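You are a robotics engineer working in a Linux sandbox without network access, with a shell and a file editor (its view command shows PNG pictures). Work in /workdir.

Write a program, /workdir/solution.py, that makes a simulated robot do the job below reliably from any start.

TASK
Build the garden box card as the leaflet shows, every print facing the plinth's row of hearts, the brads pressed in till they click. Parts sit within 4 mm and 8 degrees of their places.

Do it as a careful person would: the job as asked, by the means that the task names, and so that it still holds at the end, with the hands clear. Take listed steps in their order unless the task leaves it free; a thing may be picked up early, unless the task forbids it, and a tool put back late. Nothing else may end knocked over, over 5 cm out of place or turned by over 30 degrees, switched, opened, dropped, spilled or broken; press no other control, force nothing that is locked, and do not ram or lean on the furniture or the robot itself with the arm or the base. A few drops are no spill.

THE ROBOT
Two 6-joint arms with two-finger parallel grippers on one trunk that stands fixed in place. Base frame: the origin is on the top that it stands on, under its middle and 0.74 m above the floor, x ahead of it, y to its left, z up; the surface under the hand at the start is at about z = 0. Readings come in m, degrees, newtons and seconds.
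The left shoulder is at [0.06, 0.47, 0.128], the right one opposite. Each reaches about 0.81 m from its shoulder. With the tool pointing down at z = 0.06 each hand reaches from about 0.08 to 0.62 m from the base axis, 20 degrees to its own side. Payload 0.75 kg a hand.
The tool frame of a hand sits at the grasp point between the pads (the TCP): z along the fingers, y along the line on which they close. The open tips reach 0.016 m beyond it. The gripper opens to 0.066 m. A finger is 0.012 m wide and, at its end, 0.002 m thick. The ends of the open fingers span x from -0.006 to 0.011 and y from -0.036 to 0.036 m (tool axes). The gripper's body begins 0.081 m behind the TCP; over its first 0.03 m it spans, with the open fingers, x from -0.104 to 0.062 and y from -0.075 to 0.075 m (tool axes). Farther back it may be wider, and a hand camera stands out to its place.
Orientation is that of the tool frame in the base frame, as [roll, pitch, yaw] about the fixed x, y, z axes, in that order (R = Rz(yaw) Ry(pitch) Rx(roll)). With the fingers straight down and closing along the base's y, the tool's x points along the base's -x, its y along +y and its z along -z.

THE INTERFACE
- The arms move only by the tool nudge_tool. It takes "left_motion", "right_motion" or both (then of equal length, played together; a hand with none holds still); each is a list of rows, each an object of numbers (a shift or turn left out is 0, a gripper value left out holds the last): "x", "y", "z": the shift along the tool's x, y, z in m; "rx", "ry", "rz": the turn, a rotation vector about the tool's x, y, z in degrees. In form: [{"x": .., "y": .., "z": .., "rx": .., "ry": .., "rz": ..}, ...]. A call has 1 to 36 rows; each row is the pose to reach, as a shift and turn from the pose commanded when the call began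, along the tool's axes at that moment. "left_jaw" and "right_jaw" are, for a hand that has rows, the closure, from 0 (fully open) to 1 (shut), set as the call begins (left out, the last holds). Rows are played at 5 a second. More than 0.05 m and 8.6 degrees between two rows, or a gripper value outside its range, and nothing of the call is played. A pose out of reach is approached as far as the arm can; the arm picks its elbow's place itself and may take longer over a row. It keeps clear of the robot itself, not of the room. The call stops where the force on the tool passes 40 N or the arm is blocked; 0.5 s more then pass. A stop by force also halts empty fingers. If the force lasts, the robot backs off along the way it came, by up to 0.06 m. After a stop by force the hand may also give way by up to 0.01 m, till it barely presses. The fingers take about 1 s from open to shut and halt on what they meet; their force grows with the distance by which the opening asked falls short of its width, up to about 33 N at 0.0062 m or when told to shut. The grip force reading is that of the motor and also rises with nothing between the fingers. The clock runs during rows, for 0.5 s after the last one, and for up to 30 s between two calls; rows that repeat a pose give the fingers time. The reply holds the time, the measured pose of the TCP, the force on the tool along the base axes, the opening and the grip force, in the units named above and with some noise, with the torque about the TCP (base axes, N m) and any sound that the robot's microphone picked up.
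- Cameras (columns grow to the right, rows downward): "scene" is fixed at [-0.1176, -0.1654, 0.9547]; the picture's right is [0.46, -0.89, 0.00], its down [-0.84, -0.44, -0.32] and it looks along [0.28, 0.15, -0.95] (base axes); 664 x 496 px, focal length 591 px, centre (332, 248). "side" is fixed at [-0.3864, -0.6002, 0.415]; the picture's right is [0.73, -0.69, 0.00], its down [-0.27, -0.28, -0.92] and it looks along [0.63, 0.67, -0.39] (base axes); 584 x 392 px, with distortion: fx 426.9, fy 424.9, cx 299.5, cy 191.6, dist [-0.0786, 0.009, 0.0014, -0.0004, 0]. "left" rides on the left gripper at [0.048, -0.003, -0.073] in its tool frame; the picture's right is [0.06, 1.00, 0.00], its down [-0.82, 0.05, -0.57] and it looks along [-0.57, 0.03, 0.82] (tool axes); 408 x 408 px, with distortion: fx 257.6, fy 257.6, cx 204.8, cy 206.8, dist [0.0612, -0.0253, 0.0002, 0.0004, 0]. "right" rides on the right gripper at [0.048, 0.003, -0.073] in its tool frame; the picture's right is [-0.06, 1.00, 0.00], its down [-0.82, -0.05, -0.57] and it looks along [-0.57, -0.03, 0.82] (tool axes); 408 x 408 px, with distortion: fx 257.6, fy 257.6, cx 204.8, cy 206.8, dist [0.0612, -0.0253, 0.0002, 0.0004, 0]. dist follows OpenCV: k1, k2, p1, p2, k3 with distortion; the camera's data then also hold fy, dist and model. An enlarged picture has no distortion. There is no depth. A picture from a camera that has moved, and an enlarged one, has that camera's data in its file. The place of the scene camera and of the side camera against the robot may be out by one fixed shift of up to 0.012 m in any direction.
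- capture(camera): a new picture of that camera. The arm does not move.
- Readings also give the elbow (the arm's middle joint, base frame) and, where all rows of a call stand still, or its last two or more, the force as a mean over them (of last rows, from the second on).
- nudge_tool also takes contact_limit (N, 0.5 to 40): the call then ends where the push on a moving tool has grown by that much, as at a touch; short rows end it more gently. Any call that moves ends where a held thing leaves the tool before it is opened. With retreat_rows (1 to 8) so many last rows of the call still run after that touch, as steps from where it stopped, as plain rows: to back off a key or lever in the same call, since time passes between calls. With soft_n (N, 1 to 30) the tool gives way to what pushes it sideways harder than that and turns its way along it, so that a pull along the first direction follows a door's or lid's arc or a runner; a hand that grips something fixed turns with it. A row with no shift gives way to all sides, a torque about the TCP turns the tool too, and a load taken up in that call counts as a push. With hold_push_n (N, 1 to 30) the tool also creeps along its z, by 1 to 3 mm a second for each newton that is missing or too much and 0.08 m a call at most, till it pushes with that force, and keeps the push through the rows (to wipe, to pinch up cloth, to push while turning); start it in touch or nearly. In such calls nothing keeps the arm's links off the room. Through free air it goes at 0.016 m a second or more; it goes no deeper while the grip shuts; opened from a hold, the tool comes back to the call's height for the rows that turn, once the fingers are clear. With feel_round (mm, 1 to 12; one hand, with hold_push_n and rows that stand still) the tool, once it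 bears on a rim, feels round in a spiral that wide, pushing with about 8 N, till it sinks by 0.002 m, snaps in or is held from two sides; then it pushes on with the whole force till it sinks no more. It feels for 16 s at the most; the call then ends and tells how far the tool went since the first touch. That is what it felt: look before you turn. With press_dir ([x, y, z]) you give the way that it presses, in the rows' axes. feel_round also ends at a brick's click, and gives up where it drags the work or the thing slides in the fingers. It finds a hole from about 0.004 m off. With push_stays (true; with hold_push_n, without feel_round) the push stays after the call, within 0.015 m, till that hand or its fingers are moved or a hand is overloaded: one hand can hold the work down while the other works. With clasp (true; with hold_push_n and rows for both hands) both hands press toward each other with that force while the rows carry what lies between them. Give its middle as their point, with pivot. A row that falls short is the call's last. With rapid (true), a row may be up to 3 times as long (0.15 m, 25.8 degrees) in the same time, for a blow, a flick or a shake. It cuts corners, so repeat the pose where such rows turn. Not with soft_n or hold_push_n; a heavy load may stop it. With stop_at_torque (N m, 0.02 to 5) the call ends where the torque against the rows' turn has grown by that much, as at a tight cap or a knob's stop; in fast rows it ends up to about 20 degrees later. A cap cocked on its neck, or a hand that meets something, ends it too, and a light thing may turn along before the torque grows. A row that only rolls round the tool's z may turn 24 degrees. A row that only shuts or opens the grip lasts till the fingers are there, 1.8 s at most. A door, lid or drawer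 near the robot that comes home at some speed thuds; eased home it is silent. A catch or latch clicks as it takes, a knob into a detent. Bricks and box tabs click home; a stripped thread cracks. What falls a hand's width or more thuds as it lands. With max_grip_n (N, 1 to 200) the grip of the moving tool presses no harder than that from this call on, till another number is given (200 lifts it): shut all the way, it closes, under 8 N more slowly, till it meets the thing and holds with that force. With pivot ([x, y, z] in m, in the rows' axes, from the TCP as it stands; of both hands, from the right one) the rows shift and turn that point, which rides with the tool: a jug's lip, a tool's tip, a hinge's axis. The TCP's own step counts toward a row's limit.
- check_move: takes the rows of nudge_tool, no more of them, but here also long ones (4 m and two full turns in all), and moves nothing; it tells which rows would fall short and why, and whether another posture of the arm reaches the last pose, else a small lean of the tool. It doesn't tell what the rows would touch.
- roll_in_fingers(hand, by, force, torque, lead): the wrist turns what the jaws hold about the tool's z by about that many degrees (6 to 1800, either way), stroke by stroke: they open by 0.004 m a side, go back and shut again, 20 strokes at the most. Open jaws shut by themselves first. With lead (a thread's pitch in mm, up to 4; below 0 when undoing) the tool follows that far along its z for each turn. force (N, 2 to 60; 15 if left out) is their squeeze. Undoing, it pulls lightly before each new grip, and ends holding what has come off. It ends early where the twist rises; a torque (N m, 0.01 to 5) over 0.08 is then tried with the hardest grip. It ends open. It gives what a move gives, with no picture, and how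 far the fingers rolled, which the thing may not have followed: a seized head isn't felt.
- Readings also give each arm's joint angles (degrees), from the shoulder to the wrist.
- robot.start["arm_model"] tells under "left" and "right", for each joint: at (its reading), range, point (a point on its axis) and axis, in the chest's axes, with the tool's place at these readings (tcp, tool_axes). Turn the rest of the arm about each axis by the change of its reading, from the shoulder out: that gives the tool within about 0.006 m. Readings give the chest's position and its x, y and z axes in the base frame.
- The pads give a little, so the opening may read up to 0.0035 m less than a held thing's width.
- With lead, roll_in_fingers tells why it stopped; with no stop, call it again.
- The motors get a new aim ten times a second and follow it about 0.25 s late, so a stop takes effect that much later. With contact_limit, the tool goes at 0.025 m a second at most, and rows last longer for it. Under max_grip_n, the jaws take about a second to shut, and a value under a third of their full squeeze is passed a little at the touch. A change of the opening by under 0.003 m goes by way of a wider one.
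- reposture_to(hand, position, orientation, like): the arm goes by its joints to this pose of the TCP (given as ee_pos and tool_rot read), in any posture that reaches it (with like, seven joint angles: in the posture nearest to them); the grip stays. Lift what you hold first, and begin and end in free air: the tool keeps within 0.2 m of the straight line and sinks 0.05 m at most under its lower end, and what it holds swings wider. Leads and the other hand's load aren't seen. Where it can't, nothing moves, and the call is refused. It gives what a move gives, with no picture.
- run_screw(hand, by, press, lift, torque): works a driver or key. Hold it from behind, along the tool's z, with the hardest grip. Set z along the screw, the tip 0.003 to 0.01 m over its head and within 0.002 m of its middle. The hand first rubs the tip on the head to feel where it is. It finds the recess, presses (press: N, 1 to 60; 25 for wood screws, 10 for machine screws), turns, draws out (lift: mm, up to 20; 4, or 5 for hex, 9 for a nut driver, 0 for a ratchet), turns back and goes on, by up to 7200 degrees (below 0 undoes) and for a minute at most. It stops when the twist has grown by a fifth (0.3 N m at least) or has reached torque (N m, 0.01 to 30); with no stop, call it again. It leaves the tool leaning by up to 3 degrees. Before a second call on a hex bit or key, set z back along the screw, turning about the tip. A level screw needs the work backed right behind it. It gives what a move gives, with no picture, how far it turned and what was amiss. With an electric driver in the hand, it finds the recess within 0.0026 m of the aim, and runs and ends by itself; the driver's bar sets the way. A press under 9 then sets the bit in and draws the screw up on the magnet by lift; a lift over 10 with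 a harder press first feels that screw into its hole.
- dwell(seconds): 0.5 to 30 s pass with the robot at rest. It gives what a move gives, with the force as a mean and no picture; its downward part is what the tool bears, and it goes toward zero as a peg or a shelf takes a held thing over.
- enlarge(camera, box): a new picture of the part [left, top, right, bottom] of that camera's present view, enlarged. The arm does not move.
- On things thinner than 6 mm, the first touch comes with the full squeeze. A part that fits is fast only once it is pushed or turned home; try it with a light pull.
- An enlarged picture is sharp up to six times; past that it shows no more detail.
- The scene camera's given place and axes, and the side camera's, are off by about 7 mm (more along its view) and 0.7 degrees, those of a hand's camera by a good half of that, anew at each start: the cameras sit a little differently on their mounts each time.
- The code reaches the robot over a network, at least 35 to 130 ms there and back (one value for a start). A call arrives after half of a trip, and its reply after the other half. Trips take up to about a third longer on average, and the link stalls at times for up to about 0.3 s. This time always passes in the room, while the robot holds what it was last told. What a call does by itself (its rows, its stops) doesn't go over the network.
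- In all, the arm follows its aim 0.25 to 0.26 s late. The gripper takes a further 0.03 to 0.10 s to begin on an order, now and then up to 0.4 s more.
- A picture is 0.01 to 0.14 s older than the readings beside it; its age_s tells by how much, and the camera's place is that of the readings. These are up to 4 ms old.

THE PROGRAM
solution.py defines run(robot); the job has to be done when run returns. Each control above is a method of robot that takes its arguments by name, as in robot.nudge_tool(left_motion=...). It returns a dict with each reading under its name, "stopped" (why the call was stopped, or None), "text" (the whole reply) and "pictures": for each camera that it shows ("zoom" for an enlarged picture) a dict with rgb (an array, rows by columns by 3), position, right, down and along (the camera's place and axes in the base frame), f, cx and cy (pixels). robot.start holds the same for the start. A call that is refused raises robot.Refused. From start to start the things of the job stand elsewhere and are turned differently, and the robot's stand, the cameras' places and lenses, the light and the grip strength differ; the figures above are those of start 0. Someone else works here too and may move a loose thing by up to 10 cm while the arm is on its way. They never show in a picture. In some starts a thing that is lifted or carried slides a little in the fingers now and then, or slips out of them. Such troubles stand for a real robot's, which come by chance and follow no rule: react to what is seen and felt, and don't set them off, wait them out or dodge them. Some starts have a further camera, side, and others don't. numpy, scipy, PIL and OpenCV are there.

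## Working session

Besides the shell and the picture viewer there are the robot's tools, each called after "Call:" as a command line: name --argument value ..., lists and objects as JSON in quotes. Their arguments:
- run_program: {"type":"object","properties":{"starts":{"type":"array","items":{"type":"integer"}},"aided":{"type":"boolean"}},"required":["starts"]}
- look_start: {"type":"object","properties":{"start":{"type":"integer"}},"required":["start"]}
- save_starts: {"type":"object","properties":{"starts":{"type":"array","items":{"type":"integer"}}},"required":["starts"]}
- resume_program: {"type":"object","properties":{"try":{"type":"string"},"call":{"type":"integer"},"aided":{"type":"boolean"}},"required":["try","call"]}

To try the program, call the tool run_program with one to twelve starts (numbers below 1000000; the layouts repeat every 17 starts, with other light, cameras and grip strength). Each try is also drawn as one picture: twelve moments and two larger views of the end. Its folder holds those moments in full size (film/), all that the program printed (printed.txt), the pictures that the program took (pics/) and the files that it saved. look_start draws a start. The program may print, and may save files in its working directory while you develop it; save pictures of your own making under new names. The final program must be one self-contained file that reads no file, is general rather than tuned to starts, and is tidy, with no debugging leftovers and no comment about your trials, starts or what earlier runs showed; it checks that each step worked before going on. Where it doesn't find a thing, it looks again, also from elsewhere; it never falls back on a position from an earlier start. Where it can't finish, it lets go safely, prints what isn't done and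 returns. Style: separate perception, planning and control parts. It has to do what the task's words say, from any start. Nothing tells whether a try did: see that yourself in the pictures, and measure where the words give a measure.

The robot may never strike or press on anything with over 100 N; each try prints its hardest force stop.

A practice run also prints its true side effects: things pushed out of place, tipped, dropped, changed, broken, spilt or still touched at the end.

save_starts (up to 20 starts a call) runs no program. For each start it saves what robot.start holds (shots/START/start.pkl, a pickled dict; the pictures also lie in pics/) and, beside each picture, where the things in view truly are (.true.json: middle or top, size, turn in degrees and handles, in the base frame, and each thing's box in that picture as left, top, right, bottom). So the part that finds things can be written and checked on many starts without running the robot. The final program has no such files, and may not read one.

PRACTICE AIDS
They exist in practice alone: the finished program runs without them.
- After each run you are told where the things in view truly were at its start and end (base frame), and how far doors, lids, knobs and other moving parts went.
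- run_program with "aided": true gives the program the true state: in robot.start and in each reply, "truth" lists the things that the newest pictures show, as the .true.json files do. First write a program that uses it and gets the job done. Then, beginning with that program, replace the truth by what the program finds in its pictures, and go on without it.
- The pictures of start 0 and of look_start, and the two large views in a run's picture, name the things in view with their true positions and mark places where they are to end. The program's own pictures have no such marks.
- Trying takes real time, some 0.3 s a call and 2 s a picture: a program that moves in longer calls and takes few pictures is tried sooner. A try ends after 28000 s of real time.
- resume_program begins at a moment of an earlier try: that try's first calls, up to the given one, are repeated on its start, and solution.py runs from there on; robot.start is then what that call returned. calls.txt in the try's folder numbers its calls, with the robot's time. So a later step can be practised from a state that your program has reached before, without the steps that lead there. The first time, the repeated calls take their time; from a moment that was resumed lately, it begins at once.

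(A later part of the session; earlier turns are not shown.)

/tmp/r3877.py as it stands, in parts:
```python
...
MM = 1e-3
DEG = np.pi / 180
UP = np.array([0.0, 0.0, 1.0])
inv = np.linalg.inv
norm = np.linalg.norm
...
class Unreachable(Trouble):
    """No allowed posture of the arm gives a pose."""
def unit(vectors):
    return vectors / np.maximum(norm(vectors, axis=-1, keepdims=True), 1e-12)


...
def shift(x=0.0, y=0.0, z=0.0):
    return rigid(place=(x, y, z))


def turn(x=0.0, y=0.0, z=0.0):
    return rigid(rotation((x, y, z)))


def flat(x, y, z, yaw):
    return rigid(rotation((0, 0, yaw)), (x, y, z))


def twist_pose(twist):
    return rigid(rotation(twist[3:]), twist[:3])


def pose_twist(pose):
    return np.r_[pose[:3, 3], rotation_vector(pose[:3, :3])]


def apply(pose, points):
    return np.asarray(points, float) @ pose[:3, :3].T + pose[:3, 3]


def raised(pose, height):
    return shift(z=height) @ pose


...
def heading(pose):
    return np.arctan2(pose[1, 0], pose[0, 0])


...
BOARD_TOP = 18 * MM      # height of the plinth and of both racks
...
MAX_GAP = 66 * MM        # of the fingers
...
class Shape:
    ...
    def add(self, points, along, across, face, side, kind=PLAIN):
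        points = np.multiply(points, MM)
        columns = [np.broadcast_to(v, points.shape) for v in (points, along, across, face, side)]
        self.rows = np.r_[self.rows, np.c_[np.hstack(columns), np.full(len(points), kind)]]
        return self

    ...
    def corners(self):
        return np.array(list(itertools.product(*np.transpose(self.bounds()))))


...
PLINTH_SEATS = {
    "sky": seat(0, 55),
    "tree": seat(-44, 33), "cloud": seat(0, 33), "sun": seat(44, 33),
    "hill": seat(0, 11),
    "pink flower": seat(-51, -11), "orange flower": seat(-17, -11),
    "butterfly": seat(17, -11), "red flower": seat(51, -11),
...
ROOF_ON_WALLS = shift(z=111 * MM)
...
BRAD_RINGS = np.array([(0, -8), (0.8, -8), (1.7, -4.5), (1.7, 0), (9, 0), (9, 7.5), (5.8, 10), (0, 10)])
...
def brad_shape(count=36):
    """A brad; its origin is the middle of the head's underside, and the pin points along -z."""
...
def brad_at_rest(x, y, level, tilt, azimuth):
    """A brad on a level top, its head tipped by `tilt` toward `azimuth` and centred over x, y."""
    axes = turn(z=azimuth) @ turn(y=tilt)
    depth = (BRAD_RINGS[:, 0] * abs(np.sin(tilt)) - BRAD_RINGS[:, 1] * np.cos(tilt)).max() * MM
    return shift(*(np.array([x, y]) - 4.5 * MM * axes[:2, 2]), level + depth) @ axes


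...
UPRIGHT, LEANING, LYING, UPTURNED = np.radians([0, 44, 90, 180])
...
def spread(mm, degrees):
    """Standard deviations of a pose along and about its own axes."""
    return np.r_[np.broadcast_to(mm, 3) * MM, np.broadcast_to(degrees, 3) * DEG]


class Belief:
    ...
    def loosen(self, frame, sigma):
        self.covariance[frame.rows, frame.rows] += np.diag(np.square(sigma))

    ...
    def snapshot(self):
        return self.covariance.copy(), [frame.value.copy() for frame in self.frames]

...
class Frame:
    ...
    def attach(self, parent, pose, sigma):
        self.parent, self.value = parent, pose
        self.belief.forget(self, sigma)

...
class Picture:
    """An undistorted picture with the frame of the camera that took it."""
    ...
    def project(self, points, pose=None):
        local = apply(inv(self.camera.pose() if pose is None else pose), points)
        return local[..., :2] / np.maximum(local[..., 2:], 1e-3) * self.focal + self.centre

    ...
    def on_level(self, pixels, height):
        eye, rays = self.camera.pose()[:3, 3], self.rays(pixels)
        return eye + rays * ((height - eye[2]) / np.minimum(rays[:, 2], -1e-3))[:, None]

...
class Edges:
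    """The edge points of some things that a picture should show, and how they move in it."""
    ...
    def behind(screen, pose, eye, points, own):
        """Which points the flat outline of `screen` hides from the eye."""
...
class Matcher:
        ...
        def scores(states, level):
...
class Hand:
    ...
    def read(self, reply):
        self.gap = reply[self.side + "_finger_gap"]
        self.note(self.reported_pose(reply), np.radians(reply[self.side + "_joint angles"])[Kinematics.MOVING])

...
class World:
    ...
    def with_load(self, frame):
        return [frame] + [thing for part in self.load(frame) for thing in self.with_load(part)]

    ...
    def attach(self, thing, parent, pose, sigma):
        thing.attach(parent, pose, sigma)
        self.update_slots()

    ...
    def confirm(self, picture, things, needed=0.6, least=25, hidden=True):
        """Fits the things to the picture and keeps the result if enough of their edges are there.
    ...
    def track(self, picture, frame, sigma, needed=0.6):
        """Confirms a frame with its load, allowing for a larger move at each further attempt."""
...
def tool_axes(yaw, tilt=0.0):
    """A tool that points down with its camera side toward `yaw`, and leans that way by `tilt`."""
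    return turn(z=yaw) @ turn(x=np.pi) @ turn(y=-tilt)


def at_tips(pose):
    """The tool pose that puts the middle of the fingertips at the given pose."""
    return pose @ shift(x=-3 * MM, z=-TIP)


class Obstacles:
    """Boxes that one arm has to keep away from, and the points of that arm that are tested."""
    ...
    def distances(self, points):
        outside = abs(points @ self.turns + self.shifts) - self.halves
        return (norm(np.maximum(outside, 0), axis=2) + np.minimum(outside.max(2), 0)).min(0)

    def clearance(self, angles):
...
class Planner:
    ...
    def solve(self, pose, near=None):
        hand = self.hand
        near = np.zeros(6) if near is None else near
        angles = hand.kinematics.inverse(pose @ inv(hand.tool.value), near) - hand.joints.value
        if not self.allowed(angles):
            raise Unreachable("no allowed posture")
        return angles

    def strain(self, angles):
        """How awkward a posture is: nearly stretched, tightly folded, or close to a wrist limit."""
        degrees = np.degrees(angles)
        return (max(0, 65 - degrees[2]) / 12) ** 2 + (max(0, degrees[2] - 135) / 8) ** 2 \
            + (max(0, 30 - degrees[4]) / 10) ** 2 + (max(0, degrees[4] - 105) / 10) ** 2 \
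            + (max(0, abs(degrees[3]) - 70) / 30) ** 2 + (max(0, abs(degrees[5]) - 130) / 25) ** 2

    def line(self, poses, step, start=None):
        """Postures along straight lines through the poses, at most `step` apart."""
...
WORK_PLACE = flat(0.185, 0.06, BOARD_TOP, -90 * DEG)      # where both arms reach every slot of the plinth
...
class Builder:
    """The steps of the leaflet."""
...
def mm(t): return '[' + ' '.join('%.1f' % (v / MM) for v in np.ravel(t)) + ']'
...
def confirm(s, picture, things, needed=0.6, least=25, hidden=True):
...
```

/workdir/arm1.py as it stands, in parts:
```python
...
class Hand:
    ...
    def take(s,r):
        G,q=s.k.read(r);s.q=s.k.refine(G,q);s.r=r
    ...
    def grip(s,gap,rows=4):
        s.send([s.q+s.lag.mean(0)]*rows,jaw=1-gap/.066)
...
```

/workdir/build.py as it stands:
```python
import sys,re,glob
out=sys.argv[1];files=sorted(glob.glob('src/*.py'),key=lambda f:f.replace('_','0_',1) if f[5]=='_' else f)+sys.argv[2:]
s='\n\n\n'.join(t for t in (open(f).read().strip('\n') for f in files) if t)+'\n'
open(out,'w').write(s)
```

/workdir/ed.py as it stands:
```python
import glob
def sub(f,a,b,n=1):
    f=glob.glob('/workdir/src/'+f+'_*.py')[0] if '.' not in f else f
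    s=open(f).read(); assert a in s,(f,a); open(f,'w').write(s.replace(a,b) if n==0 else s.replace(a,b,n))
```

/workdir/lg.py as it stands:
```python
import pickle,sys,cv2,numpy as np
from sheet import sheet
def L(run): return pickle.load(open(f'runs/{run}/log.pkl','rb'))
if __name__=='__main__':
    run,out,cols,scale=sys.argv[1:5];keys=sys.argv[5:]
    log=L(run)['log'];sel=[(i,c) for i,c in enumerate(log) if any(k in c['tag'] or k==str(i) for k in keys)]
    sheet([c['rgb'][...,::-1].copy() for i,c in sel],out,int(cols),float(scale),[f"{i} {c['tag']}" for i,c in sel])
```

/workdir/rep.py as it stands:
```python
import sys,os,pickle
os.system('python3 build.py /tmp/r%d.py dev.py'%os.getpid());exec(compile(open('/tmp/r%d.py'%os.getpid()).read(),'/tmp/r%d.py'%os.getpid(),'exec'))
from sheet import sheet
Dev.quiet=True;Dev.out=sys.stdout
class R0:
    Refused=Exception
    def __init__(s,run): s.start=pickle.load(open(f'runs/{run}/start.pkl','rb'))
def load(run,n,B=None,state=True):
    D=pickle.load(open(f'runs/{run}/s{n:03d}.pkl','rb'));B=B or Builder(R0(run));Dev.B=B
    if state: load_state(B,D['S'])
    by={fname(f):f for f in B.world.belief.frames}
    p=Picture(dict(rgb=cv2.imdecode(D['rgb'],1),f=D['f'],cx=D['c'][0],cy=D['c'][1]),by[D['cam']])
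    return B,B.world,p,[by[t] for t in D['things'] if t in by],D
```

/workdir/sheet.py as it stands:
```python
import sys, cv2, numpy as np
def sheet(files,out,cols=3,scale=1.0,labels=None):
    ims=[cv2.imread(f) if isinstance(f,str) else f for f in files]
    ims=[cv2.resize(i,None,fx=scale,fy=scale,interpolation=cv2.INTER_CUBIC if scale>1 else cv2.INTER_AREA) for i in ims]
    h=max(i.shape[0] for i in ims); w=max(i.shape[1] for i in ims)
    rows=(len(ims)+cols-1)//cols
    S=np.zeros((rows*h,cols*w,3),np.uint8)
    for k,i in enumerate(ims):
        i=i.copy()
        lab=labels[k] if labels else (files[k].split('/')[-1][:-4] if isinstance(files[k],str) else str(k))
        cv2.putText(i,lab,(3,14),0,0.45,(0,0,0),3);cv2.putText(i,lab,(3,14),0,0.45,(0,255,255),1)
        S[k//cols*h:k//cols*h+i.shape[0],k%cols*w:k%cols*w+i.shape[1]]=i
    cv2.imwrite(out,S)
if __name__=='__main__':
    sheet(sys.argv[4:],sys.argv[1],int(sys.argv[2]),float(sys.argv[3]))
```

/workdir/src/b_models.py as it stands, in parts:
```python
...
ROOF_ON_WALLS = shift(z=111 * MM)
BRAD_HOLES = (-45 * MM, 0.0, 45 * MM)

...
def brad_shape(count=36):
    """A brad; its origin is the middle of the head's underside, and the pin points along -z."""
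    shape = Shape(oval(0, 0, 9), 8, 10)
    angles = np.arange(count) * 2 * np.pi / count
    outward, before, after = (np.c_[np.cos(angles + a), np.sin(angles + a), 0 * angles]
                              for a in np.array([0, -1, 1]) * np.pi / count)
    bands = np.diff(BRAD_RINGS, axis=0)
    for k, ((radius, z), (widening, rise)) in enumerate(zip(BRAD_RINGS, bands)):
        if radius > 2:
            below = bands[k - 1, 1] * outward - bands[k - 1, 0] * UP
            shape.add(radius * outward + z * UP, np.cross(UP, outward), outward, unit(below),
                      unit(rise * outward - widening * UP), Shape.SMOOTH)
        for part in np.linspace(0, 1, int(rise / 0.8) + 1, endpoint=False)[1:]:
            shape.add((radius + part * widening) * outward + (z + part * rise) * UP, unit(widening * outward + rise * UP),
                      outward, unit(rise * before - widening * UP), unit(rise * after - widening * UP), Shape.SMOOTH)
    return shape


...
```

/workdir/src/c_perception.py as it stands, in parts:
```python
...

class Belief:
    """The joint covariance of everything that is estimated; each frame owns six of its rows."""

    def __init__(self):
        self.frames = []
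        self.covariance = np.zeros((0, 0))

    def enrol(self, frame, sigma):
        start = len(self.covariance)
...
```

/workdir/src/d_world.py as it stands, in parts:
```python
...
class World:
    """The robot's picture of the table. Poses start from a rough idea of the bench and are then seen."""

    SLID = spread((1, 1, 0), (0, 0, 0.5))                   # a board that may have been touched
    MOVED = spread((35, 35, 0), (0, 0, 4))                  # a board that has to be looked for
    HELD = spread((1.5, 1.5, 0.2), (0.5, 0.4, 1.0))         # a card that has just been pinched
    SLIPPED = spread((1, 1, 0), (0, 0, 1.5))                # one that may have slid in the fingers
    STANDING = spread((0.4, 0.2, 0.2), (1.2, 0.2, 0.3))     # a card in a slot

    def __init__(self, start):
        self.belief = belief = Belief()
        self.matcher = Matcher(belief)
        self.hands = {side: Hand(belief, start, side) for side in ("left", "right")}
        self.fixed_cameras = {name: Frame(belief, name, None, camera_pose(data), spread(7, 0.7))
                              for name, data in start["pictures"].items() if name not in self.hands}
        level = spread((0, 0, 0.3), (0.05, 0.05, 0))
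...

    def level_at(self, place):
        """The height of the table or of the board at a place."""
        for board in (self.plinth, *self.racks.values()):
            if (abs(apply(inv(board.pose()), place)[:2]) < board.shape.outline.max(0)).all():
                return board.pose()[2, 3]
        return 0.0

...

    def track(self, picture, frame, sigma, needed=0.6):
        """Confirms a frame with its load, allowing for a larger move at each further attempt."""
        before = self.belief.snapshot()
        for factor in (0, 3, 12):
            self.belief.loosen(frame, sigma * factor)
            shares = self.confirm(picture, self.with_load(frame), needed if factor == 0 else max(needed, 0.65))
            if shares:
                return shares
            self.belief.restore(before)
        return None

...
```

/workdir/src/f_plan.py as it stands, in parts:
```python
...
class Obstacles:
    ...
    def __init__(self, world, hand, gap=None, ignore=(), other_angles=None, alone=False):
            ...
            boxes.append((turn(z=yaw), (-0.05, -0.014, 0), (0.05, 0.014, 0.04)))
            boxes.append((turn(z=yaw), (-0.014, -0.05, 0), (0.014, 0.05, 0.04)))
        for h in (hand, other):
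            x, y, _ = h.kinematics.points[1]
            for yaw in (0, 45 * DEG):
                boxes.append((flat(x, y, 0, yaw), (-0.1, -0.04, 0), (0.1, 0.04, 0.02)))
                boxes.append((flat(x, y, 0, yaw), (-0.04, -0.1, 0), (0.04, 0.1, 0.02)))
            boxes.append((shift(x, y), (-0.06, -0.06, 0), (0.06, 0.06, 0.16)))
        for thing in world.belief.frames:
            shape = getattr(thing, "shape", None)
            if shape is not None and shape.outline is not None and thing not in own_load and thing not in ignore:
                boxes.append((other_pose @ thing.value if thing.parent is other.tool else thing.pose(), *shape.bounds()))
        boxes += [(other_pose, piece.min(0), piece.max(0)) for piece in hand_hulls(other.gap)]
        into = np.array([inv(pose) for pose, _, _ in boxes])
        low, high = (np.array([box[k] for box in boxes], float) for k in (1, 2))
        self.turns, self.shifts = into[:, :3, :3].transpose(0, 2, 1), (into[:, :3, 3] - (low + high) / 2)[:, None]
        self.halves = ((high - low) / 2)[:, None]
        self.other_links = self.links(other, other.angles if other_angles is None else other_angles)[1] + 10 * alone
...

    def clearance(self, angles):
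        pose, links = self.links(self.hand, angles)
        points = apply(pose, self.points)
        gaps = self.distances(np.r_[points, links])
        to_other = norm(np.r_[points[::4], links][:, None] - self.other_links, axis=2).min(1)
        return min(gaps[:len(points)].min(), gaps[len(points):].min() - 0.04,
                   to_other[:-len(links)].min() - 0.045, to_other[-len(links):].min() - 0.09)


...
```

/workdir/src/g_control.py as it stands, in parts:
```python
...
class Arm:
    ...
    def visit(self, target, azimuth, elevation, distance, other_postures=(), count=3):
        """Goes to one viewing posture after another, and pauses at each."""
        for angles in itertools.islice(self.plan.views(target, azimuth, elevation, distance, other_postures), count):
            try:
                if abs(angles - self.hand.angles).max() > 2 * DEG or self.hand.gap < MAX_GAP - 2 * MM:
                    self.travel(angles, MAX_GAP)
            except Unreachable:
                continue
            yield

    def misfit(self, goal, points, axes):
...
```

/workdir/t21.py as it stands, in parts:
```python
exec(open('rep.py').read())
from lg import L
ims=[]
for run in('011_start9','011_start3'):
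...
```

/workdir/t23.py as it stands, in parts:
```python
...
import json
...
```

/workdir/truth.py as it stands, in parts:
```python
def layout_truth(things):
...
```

View /workdir/v/a.png

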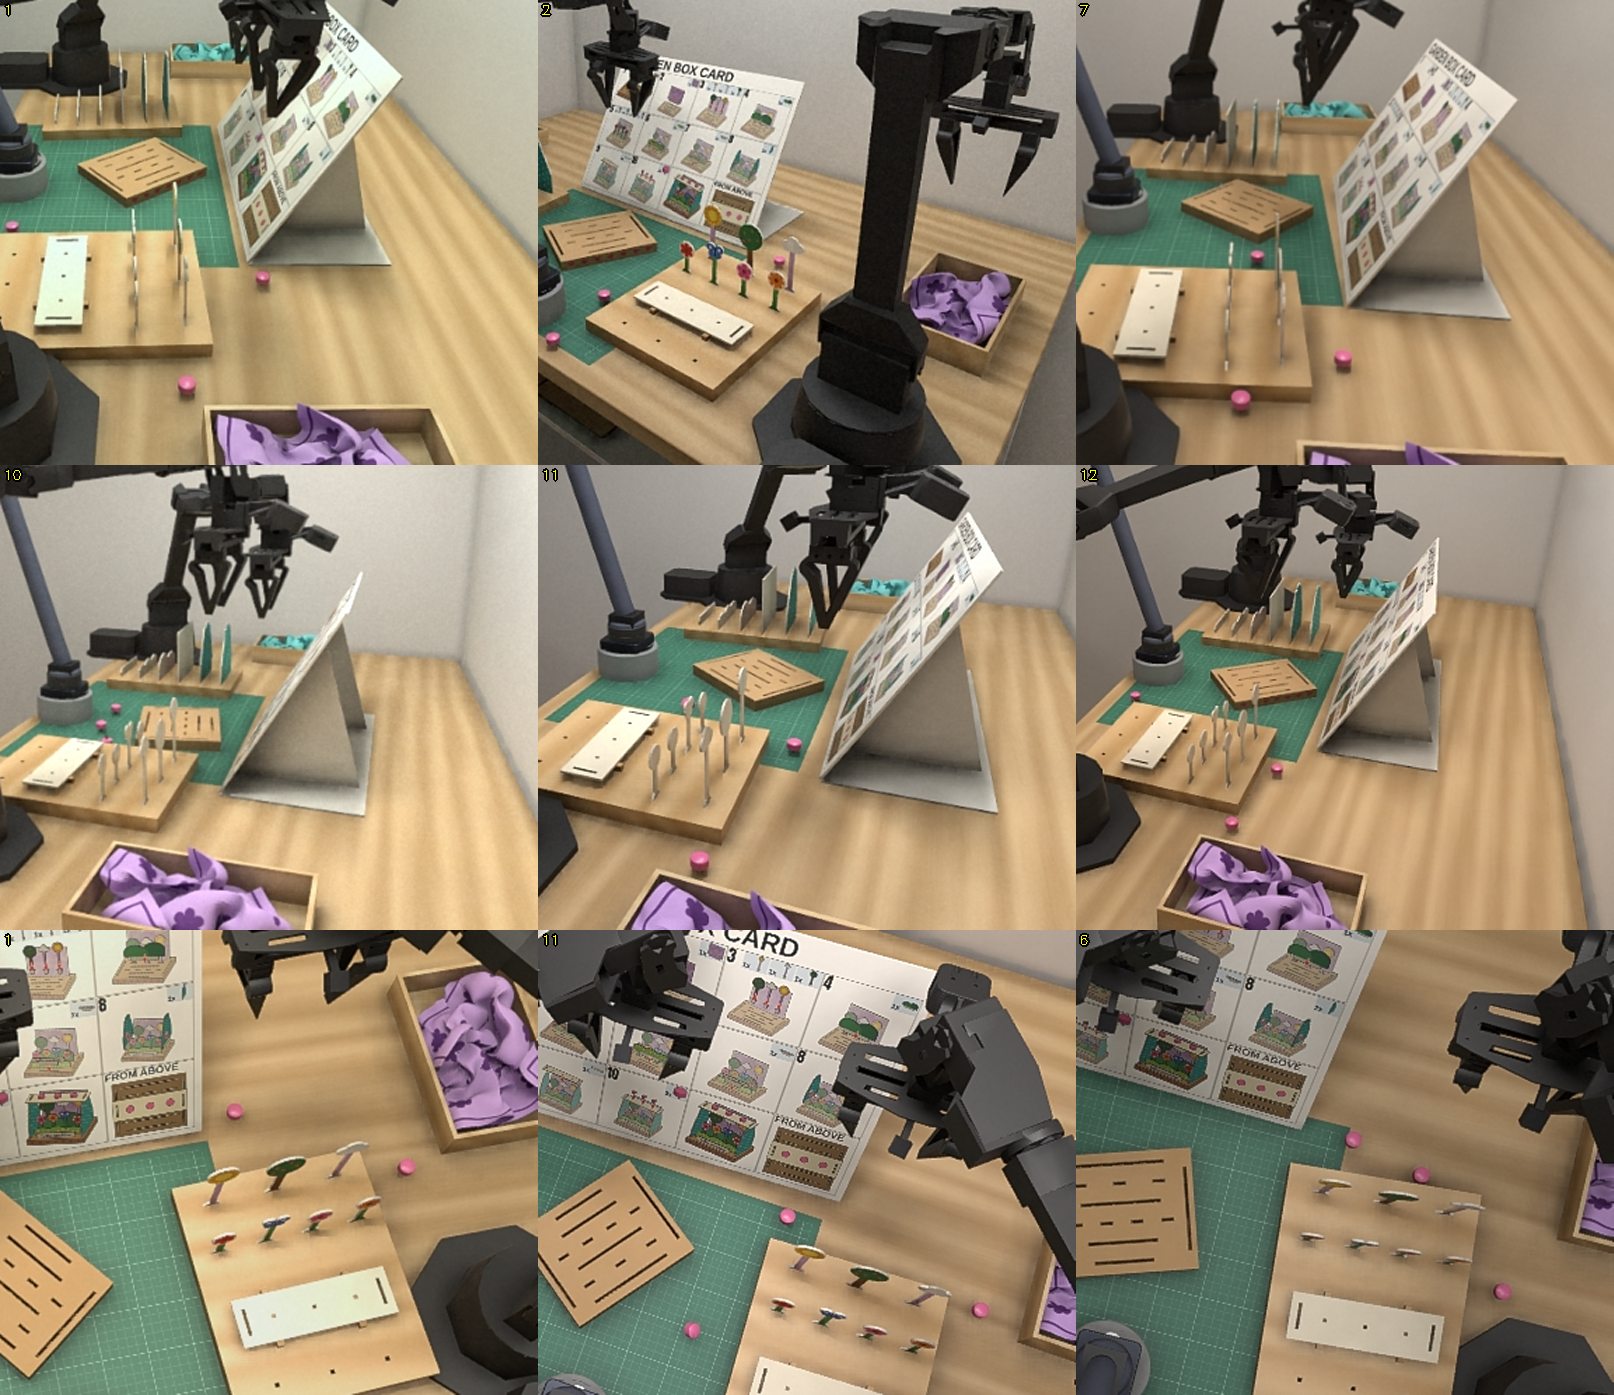

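```bash
cd /workdir && cp -r src src_013 && cat > e1.py <<'E'
from ed import sub
# ---- models
sub('b','''        for part in np.linspace(0, 1, int(rise / 0.8) + 1, endpoint=False)[1:]:
            shape.add(''','''        for part in np.linspace(0, 1, int(rise / 0.8) + 1, endpoint=False)[1:4 if z < 0 else None]:
            shape.add(''')
sub('b','''BRAD_HOLES = (-45 * MM, 0.0, 45 * MM)''','''WALLS = ("left wall", "right wall")
ROOF_SLOTS = np.array([(-74, 0, 0), (74, 0, 0)]) * MM
BRAD_HOLES = (-45 * MM, 0.0, 45 * MM)''')
# ---- perception helpers
sub('c','''class Belief:''','''def in_plane(normal, mm, degrees):
    """The spread of a thing that can slide in a plane and turn in it; the normal is in its own axes."""
    return spread(mm * (1 - np.square(normal)), degrees * abs(normal))


class Belief:''')
sub('d','''    HELD = spread((1.5, 1.5, 0.2), (0.5, 0.4, 1.0))         # a card that has just been pinched
    SLIPPED = spread((1, 1, 0), (0, 0, 1.5))                # one that may have slid in the fingers
''','')
sub('d','''    def level_at(self, place):''','''    def holder(self, thing):
        return next((hand for hand in self.hands.values() if thing.parent is hand.tool), None)

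    def play(self, thing):
        """How far a thing may have gone since it was last seen: in the fingers, or on what bears it."""
        swing = max(1.0, 0.06 / np.ptp(thing.shape.corners(), axis=0).max())
        if self.holder(thing):
            return in_plane(thing.value[1, :3], 1, 1.5 * swing)
        return in_plane(thing.pose()[2, :3], 1, 0.5 * swing)

    def pinched(self, thing, hand, grip):
        """Notes that the fingers have centred a thing between them; `grip` is their planned pose on it."""
        closing = grip[:3, 1]
        slip = pose_twist(grip @ inv(hand.pose()) @ thing.pose())
        slip = np.r_[slip[:3] - closing * (slip[:3] @ closing), closing * (slip[3:] @ closing)]
        self.attach(thing, hand.tool, inv(grip) @ twist_pose(slip), spread(0.2, 0.45))
        self.belief.loosen(thing, self.play(thing) * np.repeat((1.5, 0.7), 3))

    def level_at(self, place):''')
sub('d','''    def track(self, picture, frame, sigma, needed=0.6):
        """Confirms a frame with its load, allowing for a larger move at each further attempt."""
        before = self.belief.snapshot()
        for factor in (0, 3, 12):
            self.belief.loosen(frame, sigma * factor)
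            shares = self.confirm(picture, self.with_load(frame), needed if factor == 0 else max(needed, 0.65))
''','''    def track(self, picture, frame, factors=(0, 3, 12)):
        """Confirms a frame with its load, allowing for a larger move at each further attempt."""
        before = self.belief.snapshot()
        for factor in factors:
            self.belief.loosen(frame, self.play(frame) * factor)
            shares = self.confirm(picture, self.with_load(frame), 0.65 if factor else 0.6)
''')
# ---- obstacles
sub('f','''        for thing in world.belief.frames:
            shape =''','''            boxes.append((shift(0.37, 0.57 * h.sign), (-0.125, -0.125, 0), (0.125, 0.125, 0.06)))    # a tray
        boxes += [(shift(*spot), np.full(3, -11 * MM), np.full(3, 11 * MM)) for spot in world.spots]
        for thing in world.belief.frames:
            shape =''')
sub('f','''    def clearance(self, angles):
        pose, links = self.links(self.hand, angles)
        points = apply(pose, self.points)
        gaps = self.distances(np.r_[points, links])
''','''    def clearance(self, angles, tips=0.0):
        """The least free distance round the arm; the fingertips may come nearer by `tips`."""
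        pose, links = self.links(self.hand, angles)
        points = apply(pose, self.points)
        gaps = self.distances(np.r_[points, links])
        gaps[:len(points)] += tips * (self.points[:, 2] > -10 * MM)
''')
sub('g','''            except Unreachable:
                continue
            yield
''','''            except Unreachable:
                continue
            yield True
''')
E
python3 e1.py && cat > src/d2_brads.py <<'E'
def pink_blobs(picture):
    """The patches of a picture that have the colour of a brad's head, as convex masks with their middles."""
    reddish, bluish = (picture.log[..., k] - picture.log[..., 1] for k in (0, 2))
    pink = ((reddish + bluish > 0.3) & (bluish > -0.08)).astype(np.uint8)
    count, labels = cv2.connectedComponents(cv2.morphologyEx(pink, cv2.MORPH_OPEN, np.ones((3, 3), np.uint8)))
    blobs = []
    for label in np.flatnonzero(np.bincount(labels.ravel()) > 25)[1:]:
        patch = labels == label
        if 0.24 < np.median(reddish[patch]) < 0.74 and 0.05 < np.median(bluish[patch]) < 0.33:
            mask = filled(np.argwhere(patch)[:, ::-1], patch.shape)
            blobs.append((mask, np.argwhere(mask).mean(0)[::-1]))
    return blobs


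def filled(pixels, size):
    hull = cv2.convexHull(np.round(pixels * 8).astype(np.int32))
    return cv2.fillConvexPoly(np.zeros(size, np.uint8), hull, 1, shift=3) > 0


def brad_spots(world, picture):
    """The places in a picture where something of a brad's colour and size lies loose, the likeliest first."""
    eye, spots = picture.camera.pose()[:3, 3], []
    screens = [(thing, thing.pose()) for thing in (world.leaflet, *world.cards.values())]
    taken = [brad.pose()[:3, 3] for brad in world.brads if brad.parent]
    for mask, middle in pink_blobs(picture):
        place = picture.on_level(middle, BOARD_TOP + 9 * MM)[0]
        place = picture.on_level(middle, world.level_at(place) + 11 * MM)[0]
        size = 2 * np.sqrt(mask.sum() / np.pi) * norm(place - eye) / picture.focal
        known = any(Edges.behind(thing, pose, eye, place[None], False)[0] for thing, pose in screens) \
            or any(norm(np.cross(unit(place - eye), other - eye)) < 15 * MM for other in taken)
        if 11 * MM < size < 34 * MM and -0.1 < place[0] < 0.5 and abs(place[1]) < 0.47 and not known:
            spots.append((abs(size - 19 * MM), place))
    return [place for _, place in sorted(spots, key=lambda spot: spot[0])]


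class BradSighting:
    """A brad in one close picture, with how well each way of resting explains its colours."""

    ATTITUDES = [(UPRIGHT, 0), (UPTURNED, 0)] + [(tilt, azimuth * DEG) for tilt in (LEANING, LYING)
                                                 for azimuth in range(0, 360, 10)]
    PIN_POINTS, HEAD_POINTS = (np.array([(radius * np.cos(angle), radius * np.sin(angle), z) for radius, z in rings
                                         for angle in np.arange(32) * np.pi / 16]) * MM
                               for rings in (BRAD_RINGS[1:4], BRAD_RINGS[4:7]))

    def __init__(self, picture, mask, middle, level):
        self.picture, self.pink, self.middle, self.level = picture, mask, middle, level
        self.brass = picture.log[..., 0] - picture.log[..., 2]
        self.poses = [self.placed(*attitude) for attitude in self.ATTITUDES]
        self.scores = np.array([self.score(pose) for pose in self.poses])

    def placed(self, tilt, azimuth):
        height = apply(brad_at_rest(0, 0, self.level, tilt, azimuth), 4.5 * MM * UP)[2]
        return brad_at_rest(*self.picture.on_level(self.middle, height)[0, :2], self.level, tilt, azimuth)

    def score(self, pose):
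        head, pin = (filled(self.picture.project(apply(pose, points)), self.pink.shape)
                     for points in (self.HEAD_POINTS, self.PIN_POINTS))
        overlap = (head & self.pink).sum() / max((head | self.pink).sum(), 1)
        if apply(inv(pose), self.picture.camera.pose()[:3, 3])[2] > 0:
            pin &= ~head
        if pin.sum() < 0.01 * head.sum():
            return overlap
        around = (cv2.dilate(pin.astype(np.uint8), np.ones((11, 11), np.uint8)) > 0) & ~pin
        yellower = np.median(self.brass[pin]) - np.median(self.brass[around])
        return overlap + pin.sum() / head.sum() * np.clip(yellower / 0.2 - 1, -1, 1)


def sight_brad(world, picture, spot):
    """The sighting of the pink thing nearest to a spot, if it has the shape of a brad."""
    blobs = [(norm(picture.on_level(middle, spot[2])[0] - spot), mask, middle) for mask, middle in pink_blobs(picture)
             if mask.sum() > 600]
    if blobs:
        distance, mask, middle = min(blobs, key=lambda blob: blob[0])
        sighting = BradSighting(picture, mask, middle, world.level_at(picture.on_level(middle, spot[2])[0]))
        if distance < 0.03 and sighting.scores.max() > 0.8:
            return sighting
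    return None
E
sed -i 's/count, labels = cv2.connectedComponents(cv2.morphologyEx(pink, cv2.MORPH_OPEN, np.ones((3, 3), np.uint8)))/labels = cv2.connectedComponents(cv2.morphologyEx(pink, cv2.MORPH_OPEN, np.ones((3, 3), np.uint8)))[1]/' src/d2_brads.py
python3 t21.py; python3 t23.py | cut -c1-200
```

```text
{44: (260, 0.949), 0: (0, 0.944), 180: (0, 0.916), 90: (270, 0.762)} 0.45 [(54, 0.7592592592592593)] [-0.4 0.1 1.4 1.5 -1.4 -0.0]
{44: (200, 0.957), 0: (0, 0.938), 180: (0, 0.907), 90: (210, 0.79)} 0.43 [(54, 0.8148148148148148)] [-0.6 -0.1 2.1 -0.4 -2.1 0.0]
{44: (260, 0.942), 0: (0, 0.922), 180: (0, 0.914), 90: (270, 0.742)} 0.41 [(54, 0.8333333333333334)] [0.4 0.0 -0.3 0.8 -1.9 -0.0]
{44: (210, 0.927), 0: (0, 0.9), 180: (0, 0.887), 90: (200, 0.782)} 0.39 [(54, 0.8518518518518519)] [0.5 0.1 -0.2 0.4 -0.8 -0.0]
{90: (190, 1.07), 44: (20, 0.693), 0: (0, 0.636), 180: (0, 0.623)} 0.43 [(67, 0.9104477611940298)] [-2.2 0.9 0.3 -0.8 -1.3 0.0]
{90: (190, 0.94), 44: (0, 0.796), 0: (0, 0.693), 180: (0, 0.67)} 0.41 [(68, 0.9852941176470589)] [-0.6 0.1 0.8 0.8 2.2 0.0]
{44: (260, 0.953), 0: (0, 0.942), 180: (0, 0.902), 90: (270, 0.799)} 0.42 [(54, 0.8518518518518519)] [-0.9 0.1 3.1 -1.7 -0.4 0.0]
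{44: (210, 0.941), 0: (0, 0.933), 180: (0, 0.895), 90: (210, 0.799)} 0.44 [(54, 0.8888888888888888)] [-1.0 0.0 3.2 0.5 1.0 0.0]
{180: (0, 0.967), 44: (200, 0.878), 0: (0, 0.84), 90: (270, 0.822)} 0.46 [(48, 1.0)] [-0.0 -0.6 0.5 -0.1 0.2 0.0]
{180: (0, 0.981), 44: (220, 0.897), 0: (0, 0.866), 90: (210, 0.822)} 0.42 [(46, 0.9782608695652174)] [0.4 -0.4 0.3 -1.2 -1.4 0.0]
0 scene [51.8 143.7] [-33.7 -277.5] [98.1 -11.6] side [-30.6 -295.8] [103.5 -29.0] racks [138.0 270.3] [142.1 -263.6]
1 scene [365.0 -238.4] [28.0 -129.2] [260.5 -411.6] side [247.9 -407.9] [351.5 -237.3] [18.0 -130.3] racks [138.8 254.4] [144.1 -261.6]
2 scene [316.6 -214.0] [-50.6 -93.8] [65.5 -71.5] side [-36.9 -85.1] [-99.6 11.3] [77.6 -64.3] [327.2 -208.9] racks [149.8 309.4] [150.0 -205.0]
3 scene [89.0 -131.3] [37.9 -142.2] [320.3 -215.1] side [102.9 -126.4] [48.3 -142.5] [328.4 -463.5] [195.3 235.4] racks [150.0 265.0] [146.0 -269.7]
4 scene [0.7 123.0] [282.0 -129.6] [348.7 -267.4] side [281.3 -117.8] [345.3 -254.2] [-0.1 142.4] racks [146.9 271.3] [149.5 -257.0]
5 scene [279.7 -189.1] [156.4 221.1] [176.4 -421.0] side [296.5 -201.6] [193.7 -122.4] racks [150.0 265.0] [140.0 -264.9]
6 scene [314.1 -199.3] [293.8 -283.4] [188.7 -402.1] side  racks [151.0 258.6] [146.7 -264.4]
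7 scene [219.3 -121.1] [314.4 -325.8] [213.8 -396.1] [203.2 -310.9] side [306.8 -327.6] [213.1 -124.5] [205.5 -396.8] racks [142.9 259.2] [145.0 -271.7]
8 scene [-9.5 -165.1] [-33.7 -280.0] [39.1 -120.3] side [-5.7 -159.0] [-31.1 -275.4] [40.8 -114.7] racks [150.0 265.0] [150.0 -255.0]
9 scene [303.4 -112.2] [289.3 -244.0] [316.7 -288.3] side [308.1 -287.7] [280.3 -244.1] [295.2 -112.4] racks [131.0 260.1] [150.0 -255.0]
10 scene [90.8 23.0] [97.9 -69.2] [129.5 -127.4] [220.1 -312.8] side [90.7 -57.2] racks [136.0 271.1] [150.0 -255.0]
11 scene [136.4 -111.0] [305.4 -173.9] [272.2 -418.3] [162.8 217.1] side [280.0 -415.9] [312.6 -174.5] racks [148.9 269.8] [152.5 -263.7]
12 scene [-4.8 -122.7] [300.5 -260.2] [274.5 -406.9] side [268.8 -407.0] [292.8 -265.7] [-6.0 -135.6] racks [154.0 249.7] [150.0 -255.0]
13 scene [120.3 -88.5] [333.0 -105.0] [311.6 -318.9] side [287.8 -332.7] [308.3 -129.0] [103.5 -114.6] racks [130.0 269.4] [150.0 -255.0]
14 scene [341.6 -308.5] [143.8 -72.3] side [280.8 -353.8] [338.9 -310.7] [144.2 -80.3] racks [133.0 262.2] [150.0 -255.0]
15 scene [273.3 -71.2] [196.4 -389.2] [321.8 -318.2] side [260.8 -77.7] [166.3 246.7] racks [150.0 265.0] [150.0 -255.0]
16 scene [186.4 -93.2] [320.2 -284.9] [192.4 -122.1] side [319.9 -276.4] [185.4 -88.0] [187.6 -122.4] racks [150.0 268.5] [150.0 -255.0]
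```

```bash
cd /workdir && cat > src/f3_brads.py <<'E'
def roof_grip(planner):
    """The tool's pose in the roof's frame for holding it across its middle."""
    world, options = planner.world, []
    source, goal = world.roof.pose(), world.plinth.pose() @ ROOF_ON_WALLS
    obstacles = Obstacles(world, planner.hand, MAX_GAP, [world.roof], alone=True)
    for tilt, yaw in itertools.product(np.radians([0, 10, 20, 30]), (0, np.pi)):
        depth = min(6.5 * MM, source[2, 3] - world.level_at(source[:3, 3]) - (0.5 + 5 * np.sin(tilt)) * MM)
        grip = shift(z=-depth) @ at_tips(tool_axes(yaw, tilt))
        try:
            postures = [planner.solve(raised(pose @ grip, height)) for pose in (source, goal) for height in (0, 0.04)]
        except Unreachable:
            continue
        if depth > 1.5 * MM and min(obstacles.clearance(angles, 5 * MM) for angles in postures) > 3 * MM:
            options.append((sum(map(planner.strain, postures)) / 4 + (tilt / (30 * DEG)) ** 2, grip))
    if not options:
        raise Unreachable("no grip on the roof suits both its place and its seat")
    return min(options, key=lambda option: option[0])[1]


def over_walls(world, end, heights, aside=0.0):
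    """The roof's pose with one slot over its wall's tab, and its two ends at these heights above home."""
    tabs = np.array([apply(world.cards[name].value, (0, 114 * MM, 0)) for name in WALLS])
    span = tabs[1] - tabs[0]
    axes = turn(z=np.arctan2(span[1], span[0])) @ turn(y=(heights[0] - heights[1]) / np.ptp(ROOF_SLOTS))
    place = shift(tabs[end, 0] + aside, tabs[end, 1], heights[end]) @ ROOF_ON_WALLS
    return world.plinth.pose() @ place @ axes @ shift(*-ROOF_SLOTS[end])


def brad_grip(angle):
    """The tool's pose in a brad's frame, leaning from its axis by `angle` degrees about the closing line.

    The fingertips stay above the head's underside, and above the table however the brad rests.
    """
    beyond, height = (np.interp(abs(angle), (0, 30, 45, 60, 90, 135, 180), values) * MM
                      for values in ((0, 1.5, 2, 2.5, 4.5, 2, 0), (1.8, 3.9, 4.8, 5.5, 4, 4.5, 7)))
    return shift(-np.sign(angle) * beyond, 0, height) @ at_tips(tool_axes(0, angle * DEG))


class BradPlan:
    """Which arm takes a loose brad, with what grip, and where it brings it.

    `seat` is the brad's pose in the roof. If no grip suits both the way it rests and a free hole,
    `seat` is None, and the brad is first laid on its side at `rest`, from where it is easier to take.
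    """

    OPEN, RELEASED = 32 * MM, 25 * MM

    def __init__(self, planners, brad, holes):
        self.world, self.holes, self.seats = planners[0].world, holes, {}
        self.obstacles = {planner: Obstacles(self.world, planner.hand, self.OPEN, [brad], alone=True)
                          for planner in planners}
        self.rest = None
        choice = self.direct(brad.pose()) or self.indirect(brad.pose())
        _, planner, self.angle, self.source, self.seat = choice
        self.side, self.grip = planner.hand.side, brad_grip(self.angle)

    def cost(self, planner, pose, angle):
        """How awkward it is to come down on a brad at this pose with that grip."""
        try:
            postures = [planner.solve(raised(pose @ brad_grip(angle), height)) for height in (0, 0.035)]
        except Unreachable:
            return np.inf
        room = min(self.obstacles[planner].clearance(angles, 6 * MM) for angles in postures) / MM
        return np.inf if room < 4 else np.mean([planner.strain(angles) for angles in postures]) + max(0, 9 - room) / 3

    @staticmethod
    def turned(pose):
        """The brad's pose, turned about its axis so that its y is level, with its lean in degrees."""
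        axis = pose[:3, 2]
        yaws = np.arange(24) * 15 * DEG if abs(axis[2]) > 0.95 else np.arctan2(axis[1], axis[0]) + np.array([0, np.pi])
        for yaw in yaws:
            lean = np.arctan2(axis[0] * np.cos(yaw) + axis[1] * np.sin(yaw), axis[2])
            yield flat(*pose[:3, 3], yaw) @ turn(y=lean), 5 * round(lean / DEG / 5)

    def picks(self, pose, steepest=180):
        """The ways of taking a brad: cost, planner, grip angle, and the brad's pose for that grip."""
        for planner, (source, lean), tilt in itertools.product(self.obstacles, self.turned(pose),
                                                               (-45, -35, -20, -10, 0, 10, 20, 35, 45)):
            angle = (tilt - lean + 180) % 360 - 180
            if abs(angle) <= steepest:
                cost = self.cost(planner, source, angle) + (tilt / 40) ** 2
                if cost < np.inf:
                    yield cost, planner, angle, source

    def best_seat(self, planner, angle):
        if (planner, angle) not in self.seats:
            seats = [flat(x, 0, 0, spin * DEG) for x in self.holes for spin in range(0, 360, 15)]
            self.seats[planner, angle] = min(((self.cost(planner, self.world.roof.pose() @ seat, angle), seat)
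                                              for seat in seats), key=lambda option: option[0])
        return self.seats[planner, angle]

    def direct(self, pose):
        options = [(cost + self.best_seat(planner, angle)[0] + (angle / 40) ** 2, planner, angle, source,
                    self.best_seat(planner, angle)[1]) for cost, planner, angle, source in self.picks(pose, 55)]
        return min((option for option in options if option[0] < np.inf), key=lambda option: option[0], default=None)

    def indirect(self, pose):
        picks = {}
        for cost, planner, angle, source in sorted(self.picks(pose), key=lambda pick: -pick[0]):
            picks[planner, angle] = cost, source
        options = []
        for (x, y, level), azimuth in itertools.product(self.free_places(), np.arange(12) * 30 * DEG):
            onward = self.direct(brad_at_rest(x, y, level, LYING, azimuth))
            if onward is None and pose[2, 2] > -0.95:
                continue
            for tipped, ((planner, angle), (cost, source)) in itertools.product((0, 10), picks.items()):
                for rest, lean in self.turned(brad_at_rest(x, y, level, LYING + tipped * DEG, azimuth)):
                    tilt = (angle + lean + 180) % 360 - 180
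                    if abs(tilt) <= 45:
                        total = cost + self.cost(planner, rest, angle) + (tilt / 40) ** 2 + tipped / 10
                        options.append((total + (onward[0] if onward else 20), planner, angle, source, rest))
        total, planner, angle, source, self.rest = min(options, key=lambda option: option[0], default=[np.inf] * 5)
        if total == np.inf:
            raise Unreachable("a brad lies where it cannot be taken")
        return total, planner, angle, source, None

    def free_places(self):
        """Level places with room for a brad: on the emptied racks, clear of their slots."""
        for side, spots in (("right", ((-60, 12), (-20, 12), (30, 12), (-60, 78), (-20, 78), (30, 78))),
                            ("left", ((40, 0), (40, 42), (40, 84)))):
            for x, y in spots:
                place = apply(self.world.racks[side].pose(), (x * MM, y * MM, 0))
                if all(norm(place - spot) > 0.04 for spot in self.world.spots):
                    yield place
E
cat > t25.py <<'E'
exec(open('rep.py').read());exec(open('truth.py').read())
import json
def built(n):
    class R: Refused=Exception;start=pickle.load(open(f'shots/{n}/start.pkl','rb'))
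    B=Builder(R);W=B.world;T=layout_truth(json.load(open(f'shots/{n}/pics/000_scene.true.json'))['things'])
    for s in('left','right'):
        if s+' rack' in T: W.racks[s].value=T[s+' rack']
    W.easel.value=flat(.335,.03,0,-90*DEG)
    p=Picture(R.start['pictures']['scene'],W.fixed_cameras['scene']);sp=brad_spots(W,p)
    W.plinth.value=WORK_PLACE
    for name,seat_ in PLINTH_SEATS.items(): W.attach(W.cards[name],W.plinth,seat_,W.STANDING)
    g=roof_grip(B.arms['right'].plan)
    W.attach(W.roof,W.plinth,ROOF_ON_WALLS,W.STANDING)
    return B,W,sp
def show(P):
    return '%s a%d yaw%d %s'%(P.side,P.angle,heading(P.source)/DEG if abs(P.source[2,2])>.9 else 0,'hole%d spin%d'%(P.seat[0,3]/MM,heading(P.seat)/DEG) if P.seat is not None else 'REST'+mm(P.rest[:2,3])+'az%d'%(np.arctan2(P.rest[1,2],P.rest[0,2])/DEG))
if __name__=='__main__':
  for n in range(17):
    B,W,sp=built(n);b=W.brads[0];b.shape=brad_shape()
    for i,s in enumerate(sp):
        W.spots=[x for j,x in enumerate(sp) if j!=i];t=time.time()
        b.value=brad_at_rest(*s[:2],W.level_at(s),UPRIGHT,0)
        try: r=show(BradPlan([a.plan for a in B.arms.values()],b,[.045]))
        except Unreachable as e: r='FAIL'
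        print(n,mm(s[:2]),W.level_at(s),r,round(time.time()-t,1))
E
sed -i 's/0.24 < np.median(reddish/0.2 < np.median(reddish/' src/d2_brads.py; python3 t25.py
```

```text
0 [51.8 143.7] 0.0 left a0 yaw0 hole45 spin-105 4.9
0 [-33.7 -277.5] 0.0 right a-10 yaw-59 hole45 spin119 4.2
0 [98.1 -11.6] 0.0 FAIL 11.8
1 [365.0 -238.4] 0.0 right a-10 yaw90 hole45 spin119 3.2
1 [28.0 -129.2] 0.0 right a-10 yaw0 hole45 spin119 5.9
1 [260.5 -411.6] 0.0 right a-20 yaw-120 hole45 spin-149 3.3
2 [316.6 -214.0] 0.0 right a-10 yaw0 hole45 spin119 3.4
2 [-50.6 -93.8] 0.0 right a-10 yaw45 hole45 spin119 3.9
2 [65.5 -71.5] 0.0 right a-10 yaw180 hole45 spin119 5.1
3 [89.0 -131.3] 0.0 right a-10 yaw0 hole45 spin119 5.6
3 [37.9 -142.2] 0.0 right a-10 yaw-165 hole45 spin119 7.2
3 [320.3 -215.1] 0.0 right a-10 yaw0 hole45 spin119 5.3
4 [0.7 123.0] 0.0 left a0 yaw0 hole45 spin-105 4.8
4 [282.0 -129.6] 0.0 right a-10 yaw105 hole45 spin119 5.7
4 [348.7 -267.4] 0.0 right a-10 yaw75 hole45 spin119 3.5
5 [279.7 -189.1] 0.0 right a10 yaw0 hole45 spin-59 3.2
5 [156.4 221.1] 0.018000000000000002 left a0 yaw59 hole45 spin-105 4.5
5 [176.4 -421.0] 0.0 right a-35 yaw-135 hole45 spin-165 1.2
6 [314.1 -199.3] 0.0 right a-10 yaw0 hole45 spin119 3.7
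6 [293.8 -283.4] 0.0 right a-10 yaw180 hole45 spin119 2.9
6 [188.7 -402.1] 0.0 right a-35 yaw-149 hole45 spin-120 1.5
7 [219.3 -121.1] 0.0 right a-10 yaw0 hole45 spin119 5.1
7 [314.4 -325.8] 0.0 right a-10 yaw90 hole45 spin119 3.6
7 [213.8 -396.1] 0.0 right a-20 yaw-105 hole45 spin-135 2.2
7 [158.7 201.8] 0.018000000000000002 left a-10 yaw-120 hole45 spin-75 3.7
7 [203.2 -310.9] 0.018000000000000002 right a-10 yaw-135 hole45 spin119 3.3
8 [-9.5 -165.1] 0.0 right a-10 yaw0 hole45 spin119 4.4
8 [-33.7 -280.0] 0.0 right a-10 yaw-59 hole45 spin119 2.9
8 [39.1 -120.3] 0.0 right a-10 yaw45 hole45 spin119 5.5
9 [303.4 -112.2] 0.0 right a-10 yaw0 hole45 spin119 4.7
9 [289.3 -244.0] 0.0 right a-10 yaw180 hole45 spin119 3.6
9 [316.7 -288.3] 0.0 right a-10 yaw75 hole45 spin119 3.9
9 [149.0 295.1] 0.018000000000000002 left a-10 yaw119 hole45 spin-75 2.9
10 [90.8 23.0] 0.0 FAIL 9.9
10 [97.9 -69.2] 0.0 right a-10 yaw0 hole45 spin119 4.3
10 [129.5 -127.4] 0.0 right a-10 yaw-59 hole45 spin119 3.4
10 [220.1 -312.8] 0.018000000000000002 right a-10 yaw-149 hole45 spin119 2.2
11 [136.4 -111.0] 0.0 right a-10 yaw0 hole45 spin119 3.7
11 [305.4 -173.9] 0.0 right a-10 yaw0 hole45 spin119 2.9
11 [272.2 -418.3] 0.0 right a-20 yaw-105 hole45 spin-149 2.3
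11 [162.8 217.1] 0.018000000000000002 left a0 yaw-120 hole45 spin-105 2.6
12 [-4.8 -122.7] 0.0 right a-10 yaw0 hole45 spin119 3.0
12 [300.5 -260.2] 0.0 right a-10 yaw0 hole45 spin119 2.3
12 [274.5 -406.9] 0.0 right a-10 yaw-105 hole45 spin119 2.1
13 [120.3 -88.5] 0.0 right a-10 yaw14 hole45 spin119 3.9
13 [333.0 -105.0] 0.0 right a-10 yaw0 hole45 spin119 2.9
13 [311.6 -318.9] 0.0 right a-10 yaw90 hole45 spin119 2.3
14 [341.6 -308.5] 0.0 right a-10 yaw75 hole45 spin119 2.5
14 [143.8 -72.3] 0.0 right a10 yaw-75 hole45 spin-59 4.7
15 [273.3 -71.2] 0.0 right a-10 yaw105 hole45 spin119 4.5
15 [196.4 -389.2] 0.0 right a-20 yaw-135 hole45 spin119 2.0
15 [321.8 -318.2] 0.0 right a-10 yaw75 hole45 spin119 2.9
16 [186.4 -93.2] 0.0 right a-10 yaw119 hole45 spin119 4.1
16 [320.2 -284.9] 0.0 right a-10 yaw75 hole45 spin119 2.5
16 [192.4 -122.1] 0.0 right a-10 yaw119 hole45 spin119 3.1
```

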